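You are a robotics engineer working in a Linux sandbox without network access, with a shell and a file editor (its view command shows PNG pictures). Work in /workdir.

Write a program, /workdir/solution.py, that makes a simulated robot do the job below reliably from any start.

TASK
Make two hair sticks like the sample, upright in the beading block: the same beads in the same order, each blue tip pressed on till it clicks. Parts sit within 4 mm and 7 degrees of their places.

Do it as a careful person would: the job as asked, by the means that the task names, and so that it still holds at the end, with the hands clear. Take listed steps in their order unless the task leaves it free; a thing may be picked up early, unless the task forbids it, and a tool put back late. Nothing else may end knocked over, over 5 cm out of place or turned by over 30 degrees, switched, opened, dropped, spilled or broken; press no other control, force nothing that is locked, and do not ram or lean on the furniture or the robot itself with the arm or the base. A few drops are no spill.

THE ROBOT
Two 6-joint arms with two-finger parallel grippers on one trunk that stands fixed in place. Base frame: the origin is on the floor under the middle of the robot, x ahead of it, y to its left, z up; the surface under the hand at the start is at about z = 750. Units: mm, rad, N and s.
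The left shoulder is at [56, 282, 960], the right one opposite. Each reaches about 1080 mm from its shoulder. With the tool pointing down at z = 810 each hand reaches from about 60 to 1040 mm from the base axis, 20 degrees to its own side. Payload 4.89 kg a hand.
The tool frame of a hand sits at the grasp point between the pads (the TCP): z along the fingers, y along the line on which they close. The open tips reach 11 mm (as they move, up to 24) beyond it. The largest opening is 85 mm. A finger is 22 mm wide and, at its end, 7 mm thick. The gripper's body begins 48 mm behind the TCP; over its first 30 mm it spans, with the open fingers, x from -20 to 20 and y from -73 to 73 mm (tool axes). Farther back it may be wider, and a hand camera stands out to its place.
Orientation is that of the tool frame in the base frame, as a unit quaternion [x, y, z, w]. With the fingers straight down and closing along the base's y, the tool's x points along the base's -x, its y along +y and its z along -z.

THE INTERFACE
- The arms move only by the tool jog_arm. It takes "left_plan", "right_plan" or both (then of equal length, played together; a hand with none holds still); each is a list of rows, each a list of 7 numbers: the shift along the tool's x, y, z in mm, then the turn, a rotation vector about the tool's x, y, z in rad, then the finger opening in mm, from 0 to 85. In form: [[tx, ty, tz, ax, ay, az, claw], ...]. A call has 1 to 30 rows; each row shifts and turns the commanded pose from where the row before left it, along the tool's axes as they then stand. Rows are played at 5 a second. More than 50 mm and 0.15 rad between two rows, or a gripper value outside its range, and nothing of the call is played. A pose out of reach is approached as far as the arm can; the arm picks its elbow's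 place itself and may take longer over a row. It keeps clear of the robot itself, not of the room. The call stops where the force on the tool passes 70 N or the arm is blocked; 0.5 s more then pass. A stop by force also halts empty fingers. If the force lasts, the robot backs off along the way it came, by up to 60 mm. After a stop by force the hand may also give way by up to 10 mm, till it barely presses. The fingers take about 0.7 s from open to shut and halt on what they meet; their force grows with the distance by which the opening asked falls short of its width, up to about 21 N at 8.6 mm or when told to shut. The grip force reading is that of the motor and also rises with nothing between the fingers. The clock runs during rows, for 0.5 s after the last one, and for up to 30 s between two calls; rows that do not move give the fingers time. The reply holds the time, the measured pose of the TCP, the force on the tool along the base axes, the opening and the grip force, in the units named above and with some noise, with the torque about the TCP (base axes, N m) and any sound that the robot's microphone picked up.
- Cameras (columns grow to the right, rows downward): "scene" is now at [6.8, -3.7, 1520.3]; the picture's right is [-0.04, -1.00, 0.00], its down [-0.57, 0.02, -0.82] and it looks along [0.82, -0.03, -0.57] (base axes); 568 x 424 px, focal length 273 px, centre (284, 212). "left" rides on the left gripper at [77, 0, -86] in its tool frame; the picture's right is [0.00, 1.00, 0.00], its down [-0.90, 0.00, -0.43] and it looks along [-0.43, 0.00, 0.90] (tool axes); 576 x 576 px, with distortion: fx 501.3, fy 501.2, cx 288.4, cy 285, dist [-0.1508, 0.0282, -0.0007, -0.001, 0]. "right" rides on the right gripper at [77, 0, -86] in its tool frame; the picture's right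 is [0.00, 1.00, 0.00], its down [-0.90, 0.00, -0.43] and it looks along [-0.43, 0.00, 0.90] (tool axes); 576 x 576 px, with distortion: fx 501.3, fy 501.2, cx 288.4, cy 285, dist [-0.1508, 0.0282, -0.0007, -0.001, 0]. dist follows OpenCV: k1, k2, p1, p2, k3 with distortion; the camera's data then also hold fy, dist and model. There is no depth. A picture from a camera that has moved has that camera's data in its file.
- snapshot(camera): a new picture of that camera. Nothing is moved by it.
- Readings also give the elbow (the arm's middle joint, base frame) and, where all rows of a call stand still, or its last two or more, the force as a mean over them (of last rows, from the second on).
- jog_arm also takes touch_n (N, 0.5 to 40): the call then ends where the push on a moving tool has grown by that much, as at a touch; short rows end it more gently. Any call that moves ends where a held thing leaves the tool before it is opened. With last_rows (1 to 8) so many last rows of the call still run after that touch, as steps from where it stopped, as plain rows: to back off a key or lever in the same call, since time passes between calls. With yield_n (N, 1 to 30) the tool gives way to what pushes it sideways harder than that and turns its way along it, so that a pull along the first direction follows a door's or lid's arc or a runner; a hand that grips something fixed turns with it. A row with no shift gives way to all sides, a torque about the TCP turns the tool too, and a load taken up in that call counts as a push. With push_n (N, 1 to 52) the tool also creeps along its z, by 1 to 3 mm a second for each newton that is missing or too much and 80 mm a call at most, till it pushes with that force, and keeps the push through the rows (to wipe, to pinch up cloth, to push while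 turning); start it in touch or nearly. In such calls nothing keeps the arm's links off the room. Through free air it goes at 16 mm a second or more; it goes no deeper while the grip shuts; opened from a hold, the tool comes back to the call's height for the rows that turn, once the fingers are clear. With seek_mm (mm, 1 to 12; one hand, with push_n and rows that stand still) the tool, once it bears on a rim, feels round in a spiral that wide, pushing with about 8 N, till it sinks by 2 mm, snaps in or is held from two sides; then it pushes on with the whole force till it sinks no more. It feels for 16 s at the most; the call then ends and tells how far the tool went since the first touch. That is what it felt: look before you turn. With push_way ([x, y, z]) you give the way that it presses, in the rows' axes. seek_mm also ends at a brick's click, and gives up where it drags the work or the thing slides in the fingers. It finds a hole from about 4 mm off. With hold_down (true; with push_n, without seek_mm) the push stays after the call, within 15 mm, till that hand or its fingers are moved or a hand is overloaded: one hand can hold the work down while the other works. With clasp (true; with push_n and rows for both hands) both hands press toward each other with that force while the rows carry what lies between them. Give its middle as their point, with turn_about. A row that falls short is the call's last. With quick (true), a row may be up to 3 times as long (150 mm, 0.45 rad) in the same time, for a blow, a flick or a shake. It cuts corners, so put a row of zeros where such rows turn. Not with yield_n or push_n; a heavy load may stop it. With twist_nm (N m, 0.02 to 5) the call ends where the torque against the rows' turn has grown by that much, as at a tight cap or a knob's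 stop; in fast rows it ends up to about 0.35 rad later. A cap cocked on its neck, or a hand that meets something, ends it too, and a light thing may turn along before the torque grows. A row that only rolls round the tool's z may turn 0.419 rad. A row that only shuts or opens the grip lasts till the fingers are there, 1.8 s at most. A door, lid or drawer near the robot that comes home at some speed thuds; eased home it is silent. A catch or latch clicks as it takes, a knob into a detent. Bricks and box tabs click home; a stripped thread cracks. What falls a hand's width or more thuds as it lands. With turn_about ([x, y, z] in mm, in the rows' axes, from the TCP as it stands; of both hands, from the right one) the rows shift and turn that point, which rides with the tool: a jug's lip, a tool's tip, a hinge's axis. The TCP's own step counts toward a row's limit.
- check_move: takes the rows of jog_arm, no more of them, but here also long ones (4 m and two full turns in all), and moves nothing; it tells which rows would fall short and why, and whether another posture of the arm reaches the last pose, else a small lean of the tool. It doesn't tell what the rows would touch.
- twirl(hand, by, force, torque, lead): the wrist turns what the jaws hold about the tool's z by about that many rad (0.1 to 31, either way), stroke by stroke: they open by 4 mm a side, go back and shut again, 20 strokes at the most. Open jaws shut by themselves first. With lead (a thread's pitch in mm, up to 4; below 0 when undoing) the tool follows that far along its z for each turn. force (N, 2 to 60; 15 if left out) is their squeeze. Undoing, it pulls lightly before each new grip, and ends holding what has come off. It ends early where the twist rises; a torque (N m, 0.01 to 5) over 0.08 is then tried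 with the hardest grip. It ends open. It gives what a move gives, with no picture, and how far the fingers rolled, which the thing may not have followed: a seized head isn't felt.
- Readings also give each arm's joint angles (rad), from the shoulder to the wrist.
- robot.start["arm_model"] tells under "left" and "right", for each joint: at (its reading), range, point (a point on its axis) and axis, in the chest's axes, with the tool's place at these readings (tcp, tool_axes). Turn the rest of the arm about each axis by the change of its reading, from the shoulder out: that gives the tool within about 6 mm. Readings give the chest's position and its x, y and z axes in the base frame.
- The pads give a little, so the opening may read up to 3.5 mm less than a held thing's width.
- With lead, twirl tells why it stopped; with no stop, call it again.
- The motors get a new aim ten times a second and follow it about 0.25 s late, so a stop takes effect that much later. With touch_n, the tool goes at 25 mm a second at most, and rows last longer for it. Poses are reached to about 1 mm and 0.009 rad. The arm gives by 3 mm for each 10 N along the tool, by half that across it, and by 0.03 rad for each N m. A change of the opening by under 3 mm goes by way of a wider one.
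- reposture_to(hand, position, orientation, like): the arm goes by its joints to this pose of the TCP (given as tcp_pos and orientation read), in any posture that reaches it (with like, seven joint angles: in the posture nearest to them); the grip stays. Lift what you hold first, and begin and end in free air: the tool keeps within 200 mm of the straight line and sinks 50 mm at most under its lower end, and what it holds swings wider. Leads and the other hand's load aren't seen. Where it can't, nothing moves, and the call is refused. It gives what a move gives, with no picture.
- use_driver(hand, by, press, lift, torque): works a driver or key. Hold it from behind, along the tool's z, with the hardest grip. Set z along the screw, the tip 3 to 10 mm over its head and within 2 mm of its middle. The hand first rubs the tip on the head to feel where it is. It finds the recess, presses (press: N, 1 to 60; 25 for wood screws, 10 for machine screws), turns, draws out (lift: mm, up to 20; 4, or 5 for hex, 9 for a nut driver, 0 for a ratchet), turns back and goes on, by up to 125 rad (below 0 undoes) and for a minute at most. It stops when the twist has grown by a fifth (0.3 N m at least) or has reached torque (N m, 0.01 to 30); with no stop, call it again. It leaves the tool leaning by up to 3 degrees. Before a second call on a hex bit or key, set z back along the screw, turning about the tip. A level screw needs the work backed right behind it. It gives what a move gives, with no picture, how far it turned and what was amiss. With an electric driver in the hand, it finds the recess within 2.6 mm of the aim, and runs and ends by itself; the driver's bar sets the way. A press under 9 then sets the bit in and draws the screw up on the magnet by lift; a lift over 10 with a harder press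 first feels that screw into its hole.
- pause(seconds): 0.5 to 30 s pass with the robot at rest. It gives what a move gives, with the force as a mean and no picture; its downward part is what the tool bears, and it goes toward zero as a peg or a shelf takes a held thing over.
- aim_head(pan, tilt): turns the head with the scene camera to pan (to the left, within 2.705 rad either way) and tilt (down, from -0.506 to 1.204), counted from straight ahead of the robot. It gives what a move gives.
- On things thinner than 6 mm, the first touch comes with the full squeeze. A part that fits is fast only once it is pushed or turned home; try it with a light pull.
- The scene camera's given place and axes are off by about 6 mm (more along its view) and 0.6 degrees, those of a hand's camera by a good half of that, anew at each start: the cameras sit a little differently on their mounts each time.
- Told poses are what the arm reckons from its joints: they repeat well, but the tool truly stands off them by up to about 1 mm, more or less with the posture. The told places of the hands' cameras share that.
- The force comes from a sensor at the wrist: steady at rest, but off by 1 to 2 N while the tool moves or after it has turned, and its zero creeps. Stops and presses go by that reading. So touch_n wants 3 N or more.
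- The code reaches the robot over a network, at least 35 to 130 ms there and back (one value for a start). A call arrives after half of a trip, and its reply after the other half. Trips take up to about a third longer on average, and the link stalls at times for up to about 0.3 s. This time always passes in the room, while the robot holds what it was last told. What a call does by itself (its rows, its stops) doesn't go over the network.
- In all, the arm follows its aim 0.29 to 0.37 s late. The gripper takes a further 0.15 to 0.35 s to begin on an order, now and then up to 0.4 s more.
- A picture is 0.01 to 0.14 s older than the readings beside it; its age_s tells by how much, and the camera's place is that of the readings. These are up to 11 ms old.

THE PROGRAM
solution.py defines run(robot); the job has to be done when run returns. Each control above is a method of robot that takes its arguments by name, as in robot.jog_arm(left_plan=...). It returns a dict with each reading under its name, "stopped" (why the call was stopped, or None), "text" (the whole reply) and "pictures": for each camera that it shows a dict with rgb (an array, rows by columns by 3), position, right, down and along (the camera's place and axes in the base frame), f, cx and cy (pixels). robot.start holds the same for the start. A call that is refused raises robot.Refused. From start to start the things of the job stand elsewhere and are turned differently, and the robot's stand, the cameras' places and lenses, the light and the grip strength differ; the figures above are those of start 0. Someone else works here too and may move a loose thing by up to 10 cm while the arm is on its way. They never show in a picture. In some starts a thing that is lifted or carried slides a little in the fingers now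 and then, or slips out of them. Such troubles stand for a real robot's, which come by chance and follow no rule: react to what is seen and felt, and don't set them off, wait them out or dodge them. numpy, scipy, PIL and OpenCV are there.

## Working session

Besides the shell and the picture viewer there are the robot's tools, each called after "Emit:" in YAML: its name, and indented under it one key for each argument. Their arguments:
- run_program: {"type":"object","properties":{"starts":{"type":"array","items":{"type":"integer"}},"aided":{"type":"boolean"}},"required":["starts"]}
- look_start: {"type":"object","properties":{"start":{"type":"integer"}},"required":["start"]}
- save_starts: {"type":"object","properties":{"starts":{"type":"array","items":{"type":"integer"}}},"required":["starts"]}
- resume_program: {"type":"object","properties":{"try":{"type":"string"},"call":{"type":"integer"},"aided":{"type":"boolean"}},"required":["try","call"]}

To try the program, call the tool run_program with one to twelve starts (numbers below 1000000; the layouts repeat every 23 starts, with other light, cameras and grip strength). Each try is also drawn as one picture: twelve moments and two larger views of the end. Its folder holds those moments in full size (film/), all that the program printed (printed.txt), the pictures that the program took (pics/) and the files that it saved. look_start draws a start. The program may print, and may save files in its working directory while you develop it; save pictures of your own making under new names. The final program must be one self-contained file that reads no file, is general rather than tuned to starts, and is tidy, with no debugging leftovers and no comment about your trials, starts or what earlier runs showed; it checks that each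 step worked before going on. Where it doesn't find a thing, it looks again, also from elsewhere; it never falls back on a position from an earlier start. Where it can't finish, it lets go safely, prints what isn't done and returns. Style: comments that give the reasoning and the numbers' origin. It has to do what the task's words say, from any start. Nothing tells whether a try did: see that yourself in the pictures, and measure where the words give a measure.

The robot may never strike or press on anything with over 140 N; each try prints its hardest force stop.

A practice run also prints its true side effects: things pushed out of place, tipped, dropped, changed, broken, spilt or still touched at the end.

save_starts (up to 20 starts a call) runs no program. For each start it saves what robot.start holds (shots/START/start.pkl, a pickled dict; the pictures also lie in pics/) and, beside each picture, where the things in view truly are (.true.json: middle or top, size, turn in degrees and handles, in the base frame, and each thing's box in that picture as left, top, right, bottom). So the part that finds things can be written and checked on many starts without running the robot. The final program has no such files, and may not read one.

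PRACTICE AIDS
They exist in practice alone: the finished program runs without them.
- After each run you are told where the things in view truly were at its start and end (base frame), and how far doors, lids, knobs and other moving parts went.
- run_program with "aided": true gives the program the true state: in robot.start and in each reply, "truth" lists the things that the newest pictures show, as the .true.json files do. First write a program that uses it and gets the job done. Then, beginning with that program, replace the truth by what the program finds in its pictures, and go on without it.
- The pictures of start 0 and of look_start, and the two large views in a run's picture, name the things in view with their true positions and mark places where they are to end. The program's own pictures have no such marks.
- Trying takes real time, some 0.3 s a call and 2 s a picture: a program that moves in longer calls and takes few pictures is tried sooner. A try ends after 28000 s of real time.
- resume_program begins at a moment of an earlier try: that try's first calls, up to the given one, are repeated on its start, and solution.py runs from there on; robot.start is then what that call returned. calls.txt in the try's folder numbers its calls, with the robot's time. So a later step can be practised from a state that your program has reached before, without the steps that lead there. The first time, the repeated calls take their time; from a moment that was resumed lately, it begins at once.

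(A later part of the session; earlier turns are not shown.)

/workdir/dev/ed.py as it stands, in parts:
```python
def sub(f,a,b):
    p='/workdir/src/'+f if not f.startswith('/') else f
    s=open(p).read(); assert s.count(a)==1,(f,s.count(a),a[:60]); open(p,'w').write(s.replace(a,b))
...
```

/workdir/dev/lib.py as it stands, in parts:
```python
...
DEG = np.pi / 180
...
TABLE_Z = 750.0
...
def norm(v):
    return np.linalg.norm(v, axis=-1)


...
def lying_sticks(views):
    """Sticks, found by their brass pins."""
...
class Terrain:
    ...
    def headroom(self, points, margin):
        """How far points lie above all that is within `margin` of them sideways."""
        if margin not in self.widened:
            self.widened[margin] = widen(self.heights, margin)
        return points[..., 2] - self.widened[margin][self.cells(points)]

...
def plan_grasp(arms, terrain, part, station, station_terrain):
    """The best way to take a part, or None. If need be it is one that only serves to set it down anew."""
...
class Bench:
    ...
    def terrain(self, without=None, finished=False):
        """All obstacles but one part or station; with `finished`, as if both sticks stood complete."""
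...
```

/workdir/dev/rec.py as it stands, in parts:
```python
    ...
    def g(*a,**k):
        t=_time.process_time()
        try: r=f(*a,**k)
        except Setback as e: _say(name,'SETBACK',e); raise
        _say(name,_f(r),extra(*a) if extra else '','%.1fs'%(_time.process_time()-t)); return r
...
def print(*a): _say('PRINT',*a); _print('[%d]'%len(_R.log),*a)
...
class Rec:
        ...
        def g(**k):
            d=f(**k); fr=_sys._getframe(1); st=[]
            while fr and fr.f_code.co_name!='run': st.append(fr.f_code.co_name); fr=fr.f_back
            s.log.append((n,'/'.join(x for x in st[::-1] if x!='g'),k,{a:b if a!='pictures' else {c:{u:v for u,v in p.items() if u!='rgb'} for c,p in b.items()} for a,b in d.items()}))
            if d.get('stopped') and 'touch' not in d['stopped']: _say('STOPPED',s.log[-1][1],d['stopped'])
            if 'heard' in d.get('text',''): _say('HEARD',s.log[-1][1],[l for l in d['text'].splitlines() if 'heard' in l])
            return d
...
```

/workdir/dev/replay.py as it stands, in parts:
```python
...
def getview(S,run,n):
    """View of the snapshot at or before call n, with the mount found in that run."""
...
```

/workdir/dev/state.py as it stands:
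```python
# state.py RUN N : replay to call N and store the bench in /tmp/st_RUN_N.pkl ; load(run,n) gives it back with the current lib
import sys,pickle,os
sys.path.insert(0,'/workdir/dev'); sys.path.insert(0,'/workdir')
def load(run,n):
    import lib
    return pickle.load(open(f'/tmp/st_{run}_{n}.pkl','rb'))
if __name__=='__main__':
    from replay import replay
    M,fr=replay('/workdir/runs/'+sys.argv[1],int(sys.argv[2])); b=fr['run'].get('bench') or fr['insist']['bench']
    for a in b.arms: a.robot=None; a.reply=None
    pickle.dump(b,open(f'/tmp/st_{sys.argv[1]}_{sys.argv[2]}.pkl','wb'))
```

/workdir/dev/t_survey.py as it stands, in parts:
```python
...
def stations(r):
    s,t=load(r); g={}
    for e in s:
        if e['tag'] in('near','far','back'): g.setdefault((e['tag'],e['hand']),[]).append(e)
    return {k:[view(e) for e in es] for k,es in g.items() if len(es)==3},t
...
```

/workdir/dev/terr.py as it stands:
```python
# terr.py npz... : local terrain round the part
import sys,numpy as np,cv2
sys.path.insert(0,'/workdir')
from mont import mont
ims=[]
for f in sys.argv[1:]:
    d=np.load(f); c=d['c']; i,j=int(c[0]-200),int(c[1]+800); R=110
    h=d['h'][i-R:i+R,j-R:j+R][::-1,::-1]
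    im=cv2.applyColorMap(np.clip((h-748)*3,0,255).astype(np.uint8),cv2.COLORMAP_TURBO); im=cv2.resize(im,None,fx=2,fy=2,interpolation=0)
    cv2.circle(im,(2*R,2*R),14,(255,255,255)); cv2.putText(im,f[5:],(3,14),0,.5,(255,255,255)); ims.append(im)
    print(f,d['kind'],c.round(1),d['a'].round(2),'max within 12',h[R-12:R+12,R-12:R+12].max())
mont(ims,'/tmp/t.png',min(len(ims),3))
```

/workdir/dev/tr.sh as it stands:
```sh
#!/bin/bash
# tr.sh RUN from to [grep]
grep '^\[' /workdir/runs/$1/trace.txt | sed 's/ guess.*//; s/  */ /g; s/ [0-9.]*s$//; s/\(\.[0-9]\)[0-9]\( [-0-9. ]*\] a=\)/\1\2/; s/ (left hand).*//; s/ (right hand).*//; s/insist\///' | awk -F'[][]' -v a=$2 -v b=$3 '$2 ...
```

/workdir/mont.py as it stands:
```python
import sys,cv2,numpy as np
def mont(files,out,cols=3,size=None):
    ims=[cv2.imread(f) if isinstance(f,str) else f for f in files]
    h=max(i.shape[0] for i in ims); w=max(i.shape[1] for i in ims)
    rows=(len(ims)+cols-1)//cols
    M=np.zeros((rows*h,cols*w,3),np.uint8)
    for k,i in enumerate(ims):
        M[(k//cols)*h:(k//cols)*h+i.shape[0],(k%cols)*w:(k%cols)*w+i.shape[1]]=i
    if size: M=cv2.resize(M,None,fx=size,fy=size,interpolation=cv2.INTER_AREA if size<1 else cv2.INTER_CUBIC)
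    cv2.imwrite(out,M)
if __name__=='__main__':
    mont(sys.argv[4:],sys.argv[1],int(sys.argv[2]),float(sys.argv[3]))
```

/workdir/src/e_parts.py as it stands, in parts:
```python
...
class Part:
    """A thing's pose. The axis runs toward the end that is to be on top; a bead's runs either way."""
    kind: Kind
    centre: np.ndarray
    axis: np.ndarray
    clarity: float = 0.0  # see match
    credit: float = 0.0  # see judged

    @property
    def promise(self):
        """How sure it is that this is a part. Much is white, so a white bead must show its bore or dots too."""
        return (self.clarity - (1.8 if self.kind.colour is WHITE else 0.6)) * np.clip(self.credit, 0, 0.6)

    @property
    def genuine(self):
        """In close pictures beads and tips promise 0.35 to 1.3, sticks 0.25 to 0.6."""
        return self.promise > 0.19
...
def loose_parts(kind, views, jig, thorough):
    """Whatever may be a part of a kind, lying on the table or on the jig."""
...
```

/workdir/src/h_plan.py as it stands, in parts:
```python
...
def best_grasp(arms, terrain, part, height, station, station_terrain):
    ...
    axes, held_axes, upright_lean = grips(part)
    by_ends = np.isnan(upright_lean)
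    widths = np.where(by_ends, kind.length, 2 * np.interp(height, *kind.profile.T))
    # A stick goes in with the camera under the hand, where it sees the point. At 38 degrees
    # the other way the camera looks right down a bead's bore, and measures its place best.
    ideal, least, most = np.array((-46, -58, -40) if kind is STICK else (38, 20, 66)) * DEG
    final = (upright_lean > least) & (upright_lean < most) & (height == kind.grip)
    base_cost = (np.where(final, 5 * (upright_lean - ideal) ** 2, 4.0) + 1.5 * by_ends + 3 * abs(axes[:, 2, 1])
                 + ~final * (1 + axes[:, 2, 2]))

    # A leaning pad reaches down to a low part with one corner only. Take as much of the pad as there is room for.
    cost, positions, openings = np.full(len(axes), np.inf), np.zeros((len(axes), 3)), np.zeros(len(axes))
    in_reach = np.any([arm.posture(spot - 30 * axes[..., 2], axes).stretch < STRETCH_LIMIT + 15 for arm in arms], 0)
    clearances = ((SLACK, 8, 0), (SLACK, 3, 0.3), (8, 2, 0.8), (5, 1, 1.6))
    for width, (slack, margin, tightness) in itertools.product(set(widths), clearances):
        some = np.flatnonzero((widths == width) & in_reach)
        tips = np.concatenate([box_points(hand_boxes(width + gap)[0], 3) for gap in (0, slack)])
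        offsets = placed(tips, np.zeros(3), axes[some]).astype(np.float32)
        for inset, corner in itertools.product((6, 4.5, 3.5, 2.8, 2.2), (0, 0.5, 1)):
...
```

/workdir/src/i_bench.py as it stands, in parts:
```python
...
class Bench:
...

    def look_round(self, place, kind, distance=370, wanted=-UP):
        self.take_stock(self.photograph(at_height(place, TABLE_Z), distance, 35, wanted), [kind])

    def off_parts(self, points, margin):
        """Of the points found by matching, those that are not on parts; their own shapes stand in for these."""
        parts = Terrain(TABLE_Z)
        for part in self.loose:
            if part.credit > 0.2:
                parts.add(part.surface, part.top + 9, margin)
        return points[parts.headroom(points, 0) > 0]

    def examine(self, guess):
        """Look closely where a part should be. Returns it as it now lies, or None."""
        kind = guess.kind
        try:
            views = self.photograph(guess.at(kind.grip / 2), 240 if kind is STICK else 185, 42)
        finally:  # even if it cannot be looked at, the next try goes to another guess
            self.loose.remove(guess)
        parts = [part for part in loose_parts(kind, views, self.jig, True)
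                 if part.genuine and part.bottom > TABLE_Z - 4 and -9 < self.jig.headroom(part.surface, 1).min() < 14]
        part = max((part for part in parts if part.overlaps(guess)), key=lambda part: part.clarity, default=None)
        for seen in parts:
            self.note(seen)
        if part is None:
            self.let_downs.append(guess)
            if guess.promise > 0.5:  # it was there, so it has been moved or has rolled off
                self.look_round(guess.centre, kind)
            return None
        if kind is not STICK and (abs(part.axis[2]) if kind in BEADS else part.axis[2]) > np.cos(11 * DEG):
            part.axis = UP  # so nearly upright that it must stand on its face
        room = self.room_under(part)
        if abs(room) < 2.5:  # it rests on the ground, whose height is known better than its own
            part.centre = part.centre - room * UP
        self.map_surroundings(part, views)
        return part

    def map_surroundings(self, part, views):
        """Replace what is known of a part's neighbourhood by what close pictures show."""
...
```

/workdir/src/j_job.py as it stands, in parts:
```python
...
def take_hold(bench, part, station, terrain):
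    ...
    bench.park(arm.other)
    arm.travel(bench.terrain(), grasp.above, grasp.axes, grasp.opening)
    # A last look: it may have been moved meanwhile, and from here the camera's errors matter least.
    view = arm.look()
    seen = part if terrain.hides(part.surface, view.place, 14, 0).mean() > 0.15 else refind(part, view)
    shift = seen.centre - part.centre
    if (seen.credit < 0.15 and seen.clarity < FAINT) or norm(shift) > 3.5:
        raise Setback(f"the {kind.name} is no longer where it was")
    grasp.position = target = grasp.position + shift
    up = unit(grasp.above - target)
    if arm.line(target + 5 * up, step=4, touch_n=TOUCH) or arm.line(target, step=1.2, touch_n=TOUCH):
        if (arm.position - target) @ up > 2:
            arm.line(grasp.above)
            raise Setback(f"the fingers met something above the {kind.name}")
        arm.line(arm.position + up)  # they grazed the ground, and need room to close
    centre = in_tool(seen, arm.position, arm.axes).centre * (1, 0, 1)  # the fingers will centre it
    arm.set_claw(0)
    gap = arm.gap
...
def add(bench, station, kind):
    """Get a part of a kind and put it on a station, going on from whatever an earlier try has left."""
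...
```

View /tmp/t.png

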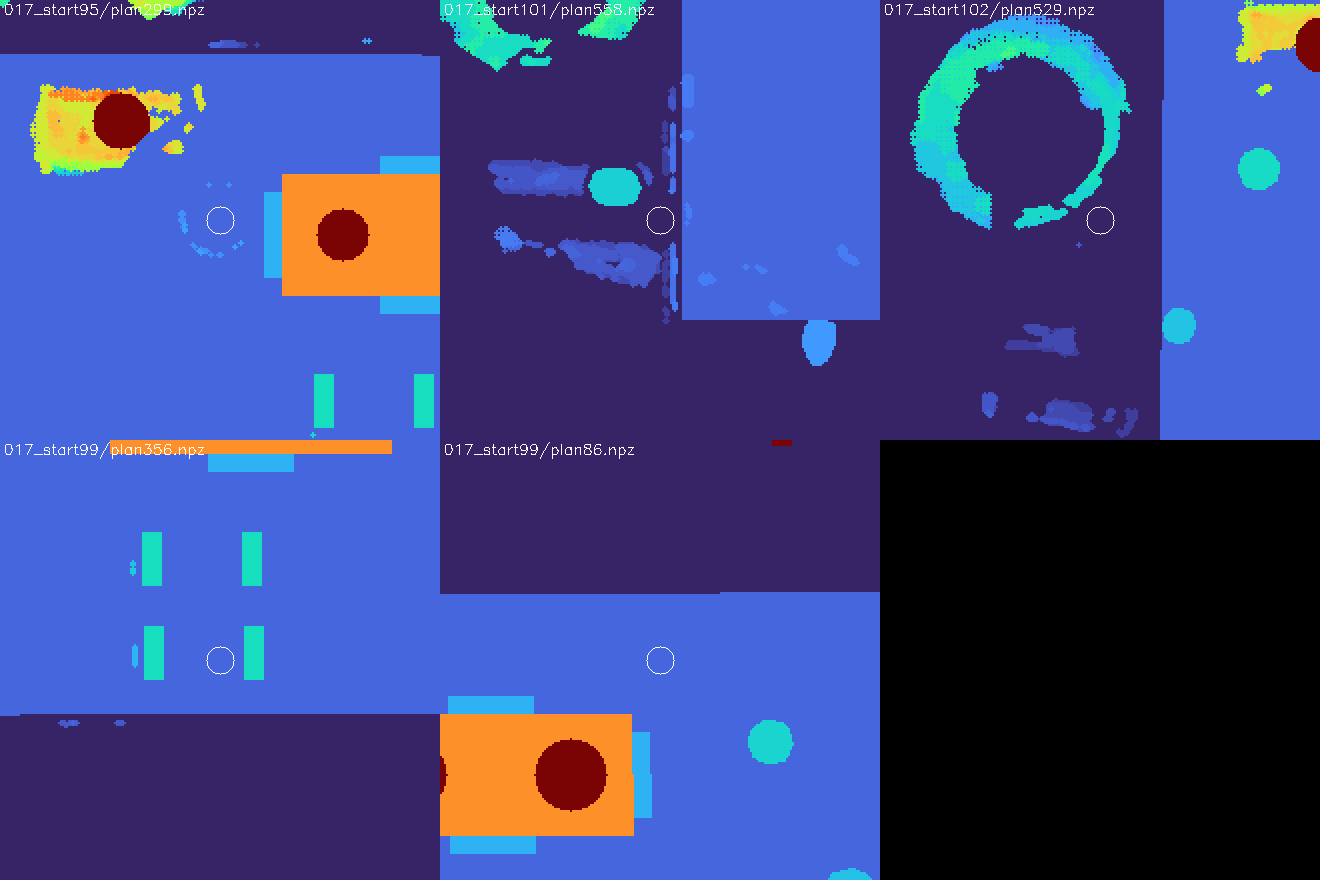

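```bash
cd /workdir; dev/tr.sh 017_start93 176 300 | head -30; cat dev/show.py | head -30; ls runs/017_start93/pics | sed -n 70,110p | tr '\n' ' '
```

```text
[177] pick gap=13.2 held=[12.15 -0. 33.26]
[179] fit_held stick c=[13.2 -0.05 34.62] a=[-0.69 -0. -0.73] cl=1.54 cr=0.00 ERR=[ 0.3 1.5 -0.7] tilt 89/90
[180] INJECTED DROP stick [767.5 137.4 923.6]
[181] line_up SETBACK the left arm did not arrive: dropped on purpose
[181] PRINT Trying again: the left arm did not arrive: dropped on purpose.
[198] examine None
[212] examine None
[238] examine None
[244] examine None
[296] examine None
# show.py RUN from to : calls with pose, force ; pics: show.py RUN pics n1 n2 ... (call numbers of snapshots)
import sys; sys.path.insert(0,'/workdir/dev'); sys.path.insert(0,'/workdir')
from replay import *
from mont import mont
run=glob.glob(f'/workdir/runs/{sys.argv[1]}')[0]; log=pickle.load(open(run+'/log.pkl','rb'))[0]
snaps={n+1:f for n,f in zip([n for n,e in enumerate(log) if e[0]=='snapshot'],pictures(run))}
if sys.argv[2]=='pics':
    z=float(sys.argv[3]); ims=[]
    for n in map(int,sys.argv[4:]):
        n=max(k for k in snaps if k<=n); im=cv2.resize(cv2.imread(snaps[n]),None,fx=z,fy=z,interpolation=cv2.INTER_AREA); cv2.putText(im,str(n),(3,14),0,.5,(0,255,255)); ims.append(im)
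    mont(ims,'/tmp/m.png',min(len(ims),int(2.7/z)))
else:
    for n in range(int(sys.argv[2]),min(int(sys.argv[3]),len(log))+1):
        name,tag,k,d=log[n-1]
        if name=='snapshot': print(n,'snap',k['camera']); continue
        h='left' if 'left_plan' in k else 'right'
        print(n,'%.0f'%d['time'],'/'.join(tag.split('/')[-3:-1]),h[0],len(k.get(h+'_plan',[])),d[h+'_tcp_pos'],'F',d[h+'_ft_force'],'gap',d[h+'_finger_gap'],d['stopped'] or '',[l for l in d['text'].splitlines() if not re.match(r'(left|right|time|chest|head)',l)] or '')
086_left.png 088_left.json 088_left.png 090_left.json 090_left.png 093_left.json 093_left.png 095_left.json 095_left.png 097_left.json 097_left.png 100_left.json 100_left.png 102_left.json 102_left.png 104_left.json 104_left.png 107_left.json 107_left.png 109_left.json 109_left.png 111_left.json 111_left.png 117_left.json 117_left.png 122_left.json 122_left.png 123_left.json 123_left.png 133_left.json 133_left.png 135_left.json 135_left.png 137_left.json 137_left.png 141_left.json 141_left.png 146_left.json 146_left.png 147_left.json 147_left.png 
```

```bash
cd /workdir; python3 dev/show.py 017_start93 pics 0.8 185 189 194 198 208 212; python3 dev/show.py 017_start93 181 199 | cut -c1-120
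```

```text
181 378 travel/_play2 l 3 [767.6, 137.6, 923.4] F [-2.5, 2.9, -1.2] gap 0.0  
182 380 settle/_play2 l 2 [767.6, 137.6, 923.4] F [-2.7, 2.8, -1.1] gap 12.1  
183 387 travel/_play2 l 30 [758.8, 104.1, 1007.5] F [-2.6, -2.0, 1.3] gap 12.1  
184 388 travel/_play2 l 3 [758.6, 101.6, 1013.4] F [-1.4, -2.0, 1.4] gap 12.1  
185 390 settle/_play2 l 2 [758.7, 101.6, 1013.4] F [-1.9, -2.3, 0.3] gap 85.1  
186 snap left
187 392 travel/_play2 l 4 [804.7, 140.6, 1012.9] F [-1.8, -2.5, 1.5] gap 85.1  
188 snap left
189 394 travel/_play2 l 4 [814.1, 82.0, 999.4] F [-1.6, -1.7, 1.7] gap 85.1  
190 snap left
191 400 travel/_play2 l 18 [460.6, 420.6, 1089.4] F [-2.1, -3.0, 1.3] gap 85.1  
192 407 travel/_play2 r 30 [766.1, -334.9, 883.4] F [-1.3, 0.9, 1.5] gap 85.1  
193 408 travel/_play2 r 4 [796.4, -325.6, 862.4] F [-1.4, 0.7, 1.2] gap 85.1  
194 snap right
195 410 travel/_play2 r 4 [733.2, -362.5, 862.8] F [-1.3, 0.8, 1.2] gap 85.1  
196 snap right
197 412 travel/_play2 r 4 [734.5, -291.9, 880.2] F [-1.4, 0.4, 1.1] gap 85.1  
198 snap right
199 419 travel/_play2 r 19 [461.0, -421.1, 1089.2] F [-0.1, 1.4, 0.9] gap 85.1  
```

View /tmp/m.png

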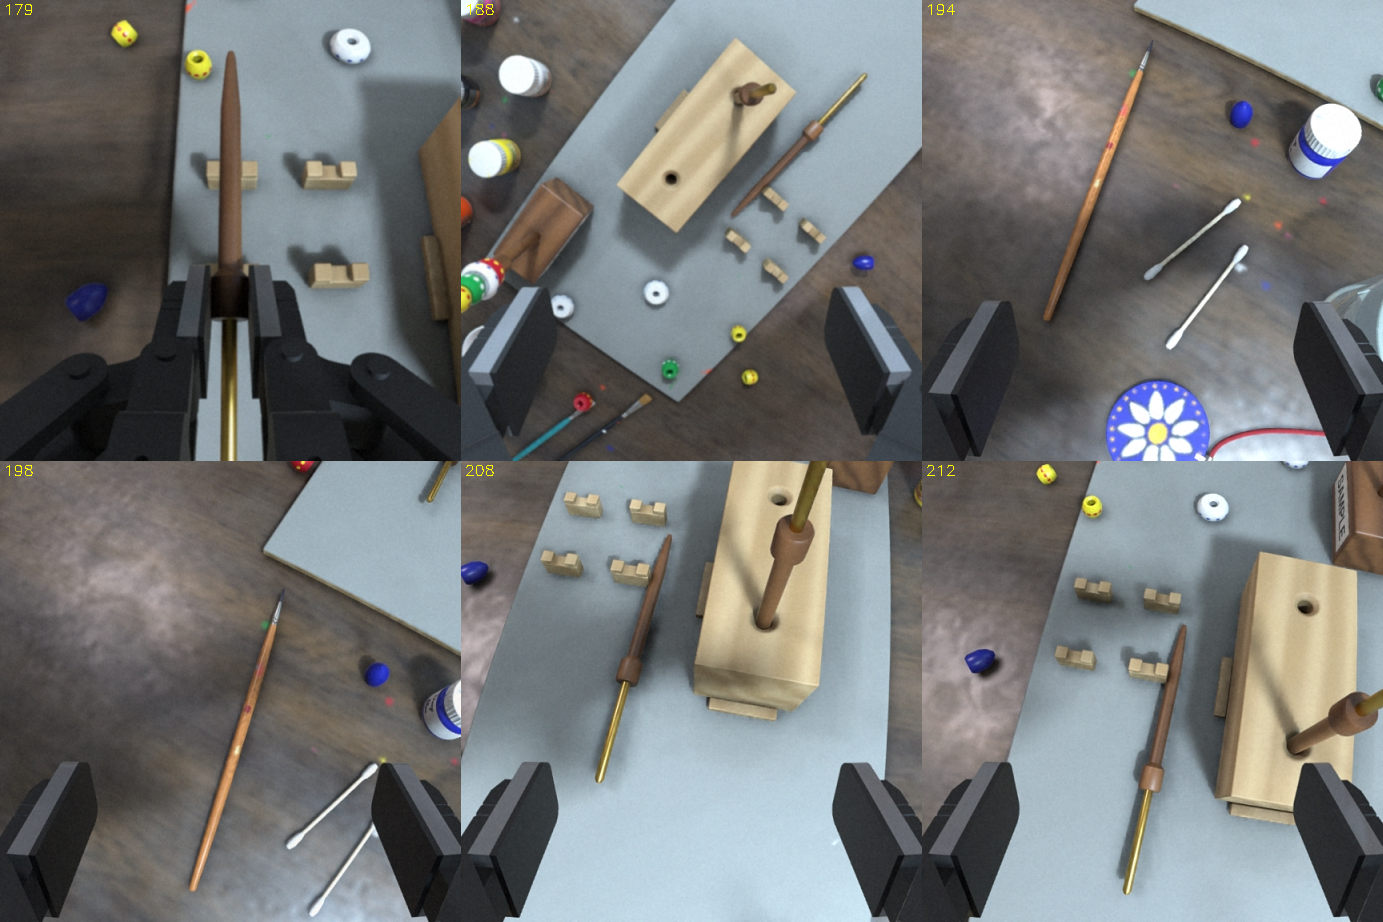

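```bash
cd /workdir; time python3 dev/state.py 017_start93 212 >/dev/null; cat dev/replay.py | tail -25; cat > /tmp/a.py <<'E'
import sys,time; sys.path.insert(0,'/workdir/dev')
from state import load
import lib,numpy as np
from lib import *
from replay import getview
b=load('017_start93',212)
vs=[getview(lib,'/workdir/runs/017_start93',n) for n in (208,210,212)]
for p in lying_sticks(vs): print(p.centre,p.axis,p.clarity,p.credit,p.promise,p.bottom,b.jig.headroom(p.surface,1).min())
E
python3 /tmp/a.py
```

```text
        def __getattr__(s,name):
            def g(**k):
                if s.n>=min(upto,len(log)):
                    fr=sys._getframe(1)
                    while fr: out.setdefault(fr.f_code.co_name,dict(fr.f_locals)); fr=fr.f_back
                    raise Stop
                e=log[s.n]; s.n+=1; assert e[0]==name,(s.n,e[0],name); d=dict(e[3])
                if name=='snapshot': d['pictures']={k['camera']:{**picture(next(files)),**d.get('pictures',{}).get(k['camera'],{})}}
                return d
            return g
    r=R(); r.start=start
    try: M.run(r)
    except Stop: pass
    return M,out

def getview(S,run,n):
    """View of the snapshot at or before call n, with the mount found in that run."""
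    log=pickle.load(open(run+'/log.pkl','rb')); extra=log[2] if len(log)>2 else None; log=log[0]
    snaps={k+1:f for k,f in zip([k for k,e in enumerate(log) if e[0]=='snapshot'],pictures(run))}
    n=max(k for k in snaps if k<=n); e=log[n-1]; h=e[2]['camera']; d=next(x[3] for x in log[:n][::-1] if x[0]!='snapshot' and h+'_plan' in x[2])
    if extra: m,b=extra[h]
    else:
        ms=re.findall(r'solve_mount \(\[([^\]]*)\]',open(run+'/trace.txt').read()); m=np.array(ms[h=='right'].split(),float); b=np.ones(3)
    v=S.View({**picture(snaps[n]),**e[3].get('pictures',{}).get(h,{})},types.SimpleNamespace(balance=b,mount=m,gap=d[h+'_finger_gap'],position=np.array(d[h+'_tcp_pos']),held=None))
    v.truth=e[3].get('truth'); return v
[756.84  53.42 764.34] [-0.03 -1.    0.04] 1.681834305621482 0.590930163860321 0.639288523490619 758.0939842366575 -16.06502514633712
real	1m39.655s
user	1m37.670s
sys	0m4.619s
```

```bash
cd /workdir; python3 dev/terr.py runs/017_start99/plan602.npz; cp /tmp/t.png /tmp/t1.png; python3 dev/show.py 017_start99 pics 0.76 598 602; cp /tmp/m.png /tmp/m1.png; dev/tr.sh 017_start94 376 410; python3 dev/show.py 017_start94 384 393 | cut -c1-150; python3 dev/show.py 017_start94 pics 0.76 383 388 398; python3 -c "
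import cv2,numpy as np
a=[cv2.imread(f'/tmp/{n}.png')[:436] for n in ('t1','m1','m')]
r=np.hstack(a[:2]); w=min(r.shape[1],a[2].shape[1]); cv2.imwrite('/tmp/m.png',np.vstack([r[:,:w],a[2][:,:w]]))"
```

```text
runs/017_start99/plan602.npz green bead [1069.2 -161.3  759.3] [-0.93  0.02  0.37] max within 12 750.0
[378] fit_pin (pin c=[823.9 114.51 929.74] a=[-0.01 0.03 1. ] cl=1.97 cr=0.00; yellow bead c=[824.06 114.29 920.1 ] a=[-0.01 0.03 1. ] cl=2.65 cr=0.00 ERR=[ 0.1 1.3 -0.9] tilt 2/1)
[378] has_arrived True
[384] examine blue tip c=[652.4 117.73 757.05] a=[-0.98 -0.18 0.02] cl=1.71 cr=0.95 ERR=[0.5 0.7 0. ] tilt 89/96
[384] plan_grasp left p=[644.33 119.03 778.27] z=[ 0.72 0.04 -0.69] y=[-0.18 0.97 -0.13] open=25.91794871794872 final=True held=[10.01 -0. 20.46] [ 0.68 0. -0.73]
[387] refind blue tip c=[650.9 117.63 757.05] a=[-0.98 -0.18 0.02] cl=1.69 cr=0.56 ERR=[-1.1 0.6 0. ] tilt 89/96
[392] PRINT Trying again: the fingers closed to 0.0 mm, which is not the blue tip.
[399] examine blue tip c=[813.7 -20.09 767.5 ] a=[0. 0. 1.] cl=1.83 cr=0.89 ERR=[-0.2 -0.1 0.5] tilt 0/0
[399] plan_grasp left p=[811.75 -17.38 785.59] z=[ 0.26 -0.35 -0.9 ] y=[-0.8 -0.59 0. ] open=25.91794871794872 final=True held=[-4.9 0. 17.74] [ 0.44 0. -0.9 ]
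[402] refind blue tip c=[813.8 -19.76 767.5 ] a=[0. 0. 1.] cl=2.09 cr=0.89 ERR=[-0.2 0.2 0.5] tilt 0/0
[405] pick gap=13.7 held=[-5.94 -0. 18.02]
[407] fit_held blue tip c=[-5.8 0.6 18.02] a=[ 0.44 -0.01 -0.9 ] cl=2.30 cr=0.00 ERR=[ 0.1 0.7 -0.7] tilt 1/0
384 snap left
385 771 settle/_play2 l 2 [649.4, 108.6, 830.9] F [0.2, 0.4, 1.0] gap 26.0  
386 775 travel/_play2 l 18 [643.8, 123.8, 814.1] F [1.1, 0.2, 2.7] gap 26.0  
387 snap left
388 778 line/_play2 l 8 [643.0, 119.4, 784.1] F [-0.3, -0.1, 0.2] gap 26.0  
389 779 line/_play2 l 5 [643.1, 118.5, 778.7] F [-0.2, 0.3, 0.0] gap 26.0  
390 781 settle/_play2 l 2 [640.8, 117.5, 782.6] F [-6.5, -0.1, 8.5] gap 0.0  
391 783 settle/_play2 l 2 [640.9, 117.6, 782.6] F [0.0, 0.1, -0.3] gap 26.0  
392 784 line/_play2 l 2 [642.4, 123.1, 814.1] F [0.0, 0.1, -0.1] gap 26.0  
393 792 travel/_play2 l 29 [771.7, -19.5, 856.7] F [-0.9, -0.6, -2.9] gap 26.0  
```

View /tmp/m.png

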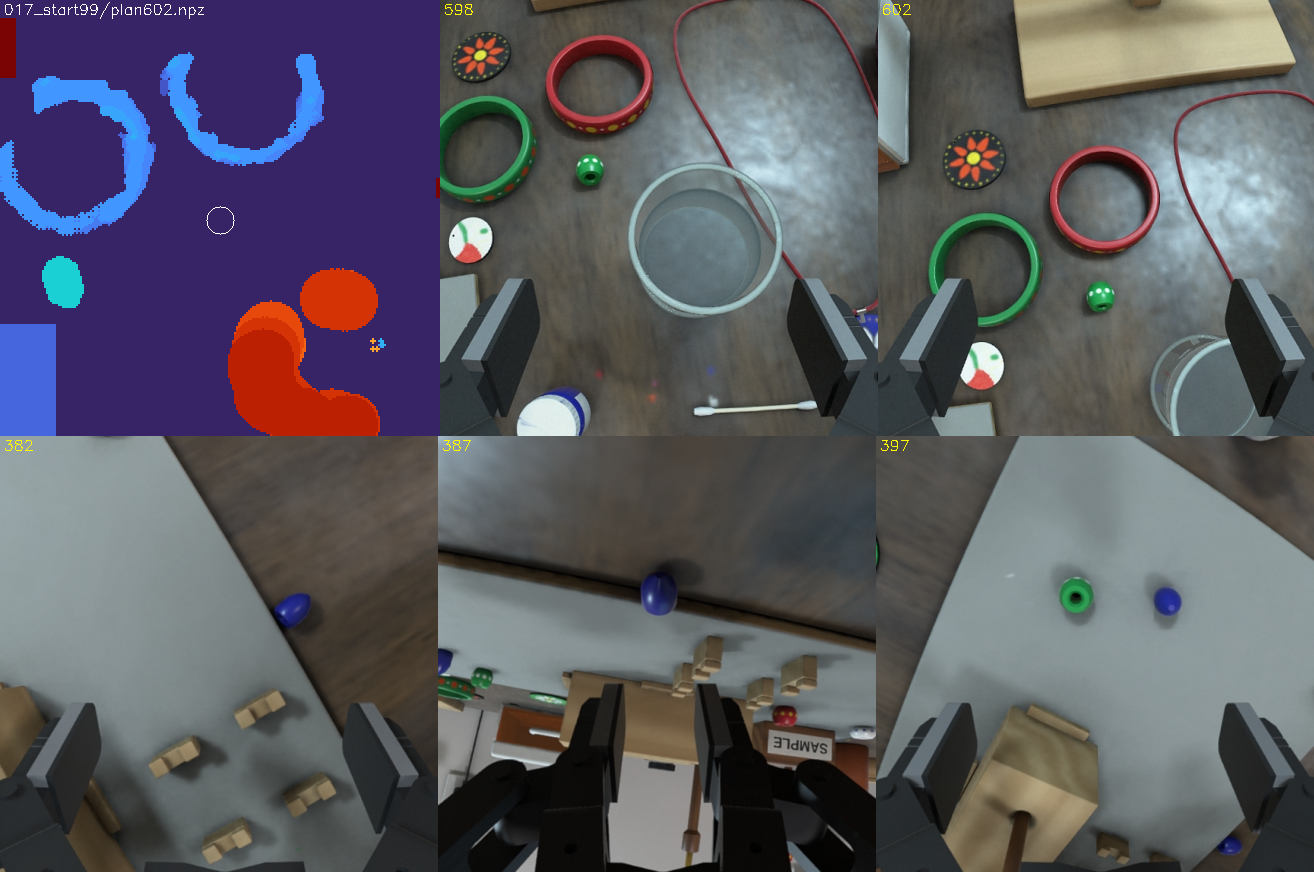

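```bash
cd /workdir; cat dev/ed.py; cat > /tmp/e.py <<'E'
from ed import *
sub('i_bench.py','''                parts.add(part.surface, part.top + 9, margin)
''','''                parts.add(part.surface, part.top + 9, margin)
                parts.add(part.surface, part.top + 1, margin + 7 + self.setbacks)  # bright edges get a low halo
''')
sub('i_bench.py','''        parts = [part for part in loose_parts(kind, views, self.jig, True)
                 if part.genuine and part.bottom > TABLE_Z - 4 and -9 < self.jig.headroom(part.surface, 1).min() < 14]
''','''        parts = [part for part in loose_parts(kind, views, self.jig, True) if part.genuine and self.can_rest(part)]
''')
sub('i_bench.py','''    def look_round(self, place''','''    def can_rest(self, part):
        """Whether a supposed part neither floats nor is sunk in the table or the jig."""
        room = self.jig.headroom(part.surface, 1)
        return part.bottom > TABLE_Z - 4 and room.min() < 14 and np.median(room) > -1

    def look_round(self, place''')
sub('i_bench.py','''        self.map_surroundings(part, views)
        return part
''','''        part.tried = guess.tried
        self.map_surroundings(part, views)
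        return part
''')
sub('e_parts.py','''    credit: float = 0.0  # see judged
''','''    credit: float = 0.0  # see judged
    tried: tuple = ()  # the lines along which the fingers have tried to close on it where it lies
''')
sub('h_plan.py','''                 + ~final * (1 + axes[:, 2, 2]))
''','''                 + ~final * (1 + axes[:, 2, 2]))
    base_cost += sum(1.5 * (abs(axes[..., 1] @ closing) > np.cos(20 * DEG)) for closing in part.tried)
''')
sub('j_job.py','''    grasp.position = target = grasp.position + shift
''','''    part.tried += (grasp.axes[:, 1],)
    grasp.position = target = grasp.position + shift
''')
E
cd dev; PYTHONPATH=. python3 /tmp/e.py; cd ..; ./build.sh lib; time python3 dev/state.py 017_start99 602 | tail -1
```

```text
def sub(f,a,b):
    p='/workdir/src/'+f if not f.startswith('/') else f
    s=open(p).read(); assert s.count(a)==1,(f,s.count(a),a[:60]); open(p,'w').write(s.replace(a,b))
def between(f,a,z,b):
    p='/workdir/src/'+f if not f.startswith('/') else f
    s=open(p).read(); assert s.count(a)==1,(f,s.count(a),a[:60]); i=s.index(a); j=s.index(z,i) if z else len(s); open(p,'w').write(s[:i]+b+s[j:])
[602] calls 602 cpu 173 08:32 08:35
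real	2m46.801s
user	2m47.766s
sys	0m6.020s
```

```bash
cd /workdir; cat > /tmp/a.py <<'E'
import sys,time; sys.path.insert(0,'/workdir/dev')
from state import load
import lib,numpy as np,inspect as I
from lib import *
b=load('017_start99',602)
p=min(b.loose,key=lambda p:norm(p.centre-[1069,-161,759])); print(p.kind.name,p.centre,p.axis,[s.built and len(s.built) for s in b.stations])
st=b.stations[1]
src=I.getsource(lib.grips)
for top in (47,59,67):
    exec(src.replace('-46, 47',f'-46, {top}'),lib.__dict__)
    t=time.time(); g=plan_grasp(b.arms,b.terrain(without=p),p,st,b.terrain(without=st));print(top,g and (g.arm.name,g.position,g.axes[:,2],g.opening,g.final),time.time()-t)
E
python3 /tmp/a.py
```

```text
white bead [1037.15415163  -84.02074749  761.26617396] [ 0.27985835 -0.86447277  0.41757171] [6, 3]
47 ('right', array([1025.98366929,  -77.92715038,  781.36787476]), array([ 0.73217872, -0.08914181, -0.67525407]), np.float64(18.0), np.False_) 0.4718458652496338
59 ('right', array([1025.98366929,  -77.92715038,  781.36787476]), array([ 0.73217872, -0.08914181, -0.67525407]), np.float64(18.0), np.False_) 0.3818356990814209
67 ('right', array([1025.98366929,  -77.92715038,  781.36787476]), array([ 0.73217872, -0.08914181, -0.67525407]), np.float64(18.0), np.False_) 0.40025782585144043
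```

```bash
cd /workdir; sed -i 's/^st=b.stations/p=Part(BEADS[2],np.array([1069.2,-161.3,759.3]),unit([-0.93,0.02,0.37]),2,1)\nst=b.stations/' /tmp/a.py; python3 /tmp/a.py
```

```text
white bead [1037.15415163  -84.02074749  761.26617396] [ 0.27985835 -0.86447277  0.41757171] [6, 3]
47 None 2.098954677581787
59 None 1.7721035480499268
67 None 1.9686803817749023
```

```bash
cd /workdir; cat src/c_view.py src/d_block.py; awk 'length>120{print FILENAME":"FNR": "$0}' src/*.py
```

```text
# ---------------------------------------------------------------------------
# Pictures
# ---------------------------------------------------------------------------
RED, GREEN, BLUE, YELLOW, WHITE, BRASS, BROWN = np.array(
    [(190, 32, 45), (35, 150, 62), (38, 42, 160), (205, 195, 40), (220, 220, 220),
     (150, 122, 45), (130, 88, 62)], np.float32)


def likeness(colour, rgb):
    """From 0 to 1: how much pixels look like a colour, in light or in shade."""
    grey = rgb.mean(-1, keepdims=True)
    tint, wanted = (rgb - grey) / (grey + 6), colour / colour.mean() - 1
    if norm(wanted) < 0.1:  # white differs from grey by its brightness alone
        return np.clip(1.6 - 5 * norm(tint), 0, 1) * grey[..., 0] / 255
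    amount = tint @ wanted / norm(wanted)
    astray = np.sqrt(np.maximum(dot(tint, tint) - amount ** 2, 0))
    return np.clip(1.3 * (amount - 1.5 * astray) / norm(wanted), 0, 1)


def sample(image, pixels):
    """The image's values at pixel positions of any shape; 0 outside of it."""
    flat = pixels.reshape(-1, 2).astype(np.float32)
    padded = np.pad(flat, ((0, -len(flat) % 1024), (0, 0)))  # remap wants a map of modest width
    values = cv2.remap(image, padded.reshape(-1, 1024, 2), None, cv2.INTER_LINEAR)
    return values.reshape(len(padded), -1)[:len(flat)].reshape(pixels.shape[:-1] + image.shape[2:])


def blur(image, sigma):
    return cv2.GaussianBlur(image.astype(np.float32), (0, 0), sigma)


class View:
    """One picture of a hand camera, with its geometry."""

    def __init__(self, picture, arm):
        self.rgb = (picture["rgb"] * arm.balance).astype(np.float32)
        self.gap = arm.gap
        self.focal = np.array([picture["f"], picture.get("fy", picture["f"])])
        self.middle = np.array([picture["cx"], picture["cy"]])
        self.distortion = np.array(picture.get("dist", np.zeros(5)), float)
        self.told_axes = turn(rotvec(np.array([picture[k] for k in ("right", "down", "along")], float)))
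        # The place is reckoned from the tool's reading, so that what is seen is where the tool finds it.
        self.tool_position, self.tool_axes = arm.position, self.told_axes.T @ CAMERA_AXES
        self.told_place = self.tool_position + self.tool_axes @ CAMERA_PLACE
        self.set_mount(arm.mount)
        self.blurred = {}
        self.of_held_part = False

    def set_mount(self, mount):
        """Correct the told pose by a shift and a turn, both in the camera's own axes."""
        self.place = self.told_place + mount[:3] @ self.told_axes
        self.axes = turn(mount[3:]).T @ self.told_axes

    def from_tool(self):
        """The same picture with its geometry in the tool frame, where a held thing stands still."""
        view = copy.copy(self)
        view.unhidden, view.of_held_part = self.unhidden, True
        view.place, view.axes = (self.place - self.tool_position) @ self.tool_axes, self.axes @ self.tool_axes
        return view

    def lens(self, local):
        """Pixels of points given in the camera's axes (OpenCV's distortion model)."""
        depth = np.maximum(local[..., 2], 1.0)
        x, y = np.clip(local[..., 0] / depth, -2, 2), np.clip(local[..., 1] / depth, -2, 2)
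        k1, k2, p1, p2, k3 = self.distortion
        r2 = np.minimum(x * x + y * y, 1.2)  # past the picture's corners the polynomial folds back
        radial = 1 + r2 * (k1 + r2 * (k2 + r2 * k3))
        bent = [x * radial + 2 * p1 * x * y + p2 * (r2 + 2 * x * x),
                y * radial + 2 * p2 * x * y + p1 * (r2 + 2 * y * y)]
        return np.stack(bent, -1) * self.focal + self.middle

    def project(self, points):
        return self.lens((points - self.place) @ self.axes.T)

    def on_plane(self, pixels, z):
        """Where the pixels' rays meet the level z."""
        pixels = np.asarray(pixels, float)
        bent = ((pixels - self.middle) / self.focal).reshape(-1, 1, 2)
        flat = cv2.undistortPoints(bent, np.eye(3), self.distortion)[:, 0]
        rays = np.c_[flat, np.ones(len(flat))] @ self.axes
        reach = (z - self.place[2]) / np.minimum(rays[:, 2], -1e-3)
        return (self.place + rays * reach[:, None]).reshape(pixels.shape[:-1] + (3,))

    def scale(self, point):
        """Pixels per mm at a point."""
        return self.focal[0] / norm(point - self.place)

    @cached_property
    def unhidden(self):
        """1 where the picture shows the room, 0 on the hand's own fingers."""
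        mask = np.ones(self.rgb.shape[:2], np.uint8)
        tips, rest = hand_boxes(self.gap)
        for box in tips + rest[:6]:
            corners = (np.stack(grid(*box), -1) - CAMERA_PLACE) @ CAMERA_AXES.T
            pixels = self.project(self.told_place + corners @ self.told_axes)
            cv2.fillConvexPoly(mask, cv2.convexHull(pixels.astype(np.int32)), 0)
        return cv2.erode(mask, np.ones((11, 11), np.uint8), borderValue=0)

    def shows(self, points):
        return sample(self.unhidden, self.project(points)) > 0

    def colours(self, points, sigma=0.6):
        """The colours at points, from the picture blurred by about `sigma` pixels."""
        return sample(self.soft(sigma), self.project(points))

    def soft(self, sigma, colour=None):
        """The picture, or its likeness to a colour, blurred by about `sigma` pixels."""
        level = max(round(2 * np.log2(sigma)), -1)
        key = level, None if colour is None else tuple(colour)
        if key not in self.blurred:
            sharp = self.rgb if colour is None else likeness(colour, self.soft(0.7))
            self.blurred[key] = blur(sharp, 2 ** (level / 2))
        return self.blurred[key]


class Edge:
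    """What a picture shows on both sides of some curves, `width` pixels off, piece by piece."""

    def __init__(self, view, curves, width):
        pixels = view.project(curves)
        middle = (pixels[..., 1:, :] + pixels[..., :-1, :]) / 2
        aside = unit(np.diff(pixels, axis=-2))[..., ::-1] * (width, -width)
        self.view, self.sigma = view, 0.6 * width
        self.left, self.right = middle + aside, middle - aside
        self.shown = sample(view.unhidden, middle)

    def step(self, colour=None):
        """Left less right: in colour, or in likeness to a colour."""
        image = self.view.soft(self.sigma, colour)
        return sample(image, self.left) - sample(image, self.right)

    @property
    def strength(self):
        """Grows slowly with the contrast, so that faint and strong edges both have a say."""
        return np.log1p((norm(self.step()) / 12) ** 2) / 2  # the grain is a few grey levels

    def mean(self, values):
        """The mean along each curve, over the pieces that the fingers do not hide."""
        return (values * self.shown).sum(-1) / (self.shown.sum(-1) + 1)


def circle(centres, axes, radius, pieces=24):
    """Closed circles round unit axes, as curves."""
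    first = across(np.array([0.8, 0.59, 0.11]), axes)  # any direction will do that is not the axis
    angle = np.linspace(0, 2 * np.pi, pieces + 1)[:, None]
    return centres[..., None, :] + radius * (np.cos(angle) * first[..., None, :]
                                             + np.sin(angle) * np.cross(axes, first)[..., None, :])


def climb(score, start, spread, rounds=8, tries=160):
    """Maximise a score of stacked vectors by drawing round the best ones so far."""
    dice = np.random.default_rng(0)
    middle, scatter = np.asarray(start, float), np.diag(np.square(spread, dtype=float))
    for _ in range(rounds):
        trials = dice.multivariate_normal(middle, scatter, tries)
        steps = trials[np.argsort(-score(trials))[:tries // 10]] - middle
        middle = middle + steps.mean(0)
        scatter = 0.2 * scatter + 0.8 * steps.T @ steps / len(steps)
    return middle, float(score(middle[None])[0])


# ---------------------------------------------------------------------------
# The block, and the cameras' calibration on it
# ---------------------------------------------------------------------------
LIGHT_WOOD = np.array([1.08, 1.0, 0.79])  # the block's red : green : blue


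def is_light_wood(rgb):
    """Generous, since a camera's colour cast is worth some 10 % in each channel."""
    green = rgb[..., 1:2]
    return (abs(rgb - green * LIGHT_WOOD) < 0.19 * green * LIGHT_WOOD).all(-1) & (rgb[..., 1] > 70)


def spot_holes(view):
    """Roughly where a picture shows two dark spots in light wood, a hole's pitch apart; or None."""
    x, y = np.meshgrid(np.arange(350.0, 1150), np.arange(-550.0, 550), indexing="ij")
    points = np.stack([x, y, np.full_like(x, BLOCK_Z)], -1)
    top = view.colours(points)
    grey, wood = top.mean(-1), (is_light_wood(top) & view.shows(points)).astype(np.float32)
    radius = np.hypot(*np.mgrid[-18:19, -18:19])
    ring = ((radius > 10) & (radius <= 18)).astype(np.float32)
    ring /= ring.sum()
    darkness = 1 - blur(grey, 2) / (cv2.filter2D(grey, -1, ring) + 1)
    peaks = (darkness == cv2.dilate(darkness, np.ones((15, 15)))) & (cv2.filter2D(wood, -1, ring) > 0.8)
    pairs = []
    for a, b in itertools.combinations(np.argwhere(peaks & (darkness > 0.25)), 2):
        between = np.linspace(a, b, 12)[2:-2].astype(int)
        if abs(norm(a - b) - HOLE_PITCH) < 7 and wood[tuple(between.T)].all():
            pairs.append((darkness[tuple(a)] + darkness[tuple(b)], points[tuple(a)], points[tuple(b)]))
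    return np.array(max(pairs, key=lambda pair: pair[0])[1:]) if pairs else None


def fit_hole(view, near):
    """The centre of a hole's mouth, from both rims of its countersink, and how clear they are."""
    centre = np.array(near, float)
    for width, spread in ((1.2, 2.0), (0.4, 0.5)):
        def score(centres):
            rims = np.stack([circle(centres - depth * UP, UP, radius, 40) for radius, depth in HOLE_RIMS])
            edge = Edge(view, rims, max(width * view.scale(centre), 1))
            return edge.mean(edge.strength).mean(0)
        centre, clarity = climb(score, centre, [spread, spread, 0], 5)
    return centre, clarity


def see_holes(view):
    """The centres of both holes, the right one first; None unless both are clear."""
    spots = spot_holes(view)
    if spots is None:
        return None
    holes, clarities = zip(*[fit_hole(view, spot) for spot in sorted(spots, key=lambda spot: spot[1])])
    return np.array(holes) if min(clarities) > 0.75 else None  # an open hole gets 1 to 2


def solve_mount(seen):
    """Solve for a camera's seat on the hand and the holes' true places together.

    `seen` holds (view, the two holes as that view has them). A wrong seat makes
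    the holes seem to wander as the hand turns.
    """
    pixels = [view.project(holes) for view, holes in seen]

    def holes_of(guess):
        return np.c_[guess[6:10].reshape(2, 2), [guess[10]] * 2]

    def misfit(guess):
        # Each term is divided by its expected error; the seat's are the robot's specification.
        terms = [guess[:3] / 3.0, guess[3:6] / (0.35 * DEG), [(guess[10] - BLOCK_Z) / 0.7],
                 [(norm(guess[6:8] - guess[8:10]) - HOLE_PITCH) / 0.05]]
        for (view, holes), found in zip(seen, pixels):
            view.set_mount(guess[:6])
            terms.append((view.project(holes_of(guess)) - found).ravel() / view.scale(holes[0]) / 0.2)
        return np.concatenate(terms)

    first = np.mean([holes for _, holes in seen], 0)[:, :2].ravel()
    solved = least_squares(misfit, np.r_[np.zeros(6), first, BLOCK_Z], loss="soft_l1", x_scale="jac")
    return solved.x[:6], holes_of(solved.x), 0.2 * solved.fun[8:].std()


src/h_plan.py:111:         variants += [(replace(part, axis=unit(axis)), part.kind.grip) for axis in circle(part.axis, part.axis, 0.18, 6)[1:]]
src/i_bench.py:105:         swerve, slant, roll = grid(np.array([-30, 0, 30]) * DEG, np.arange(14, 45, 10) * DEG, np.arange(0, 360, 15) * DEG)
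```

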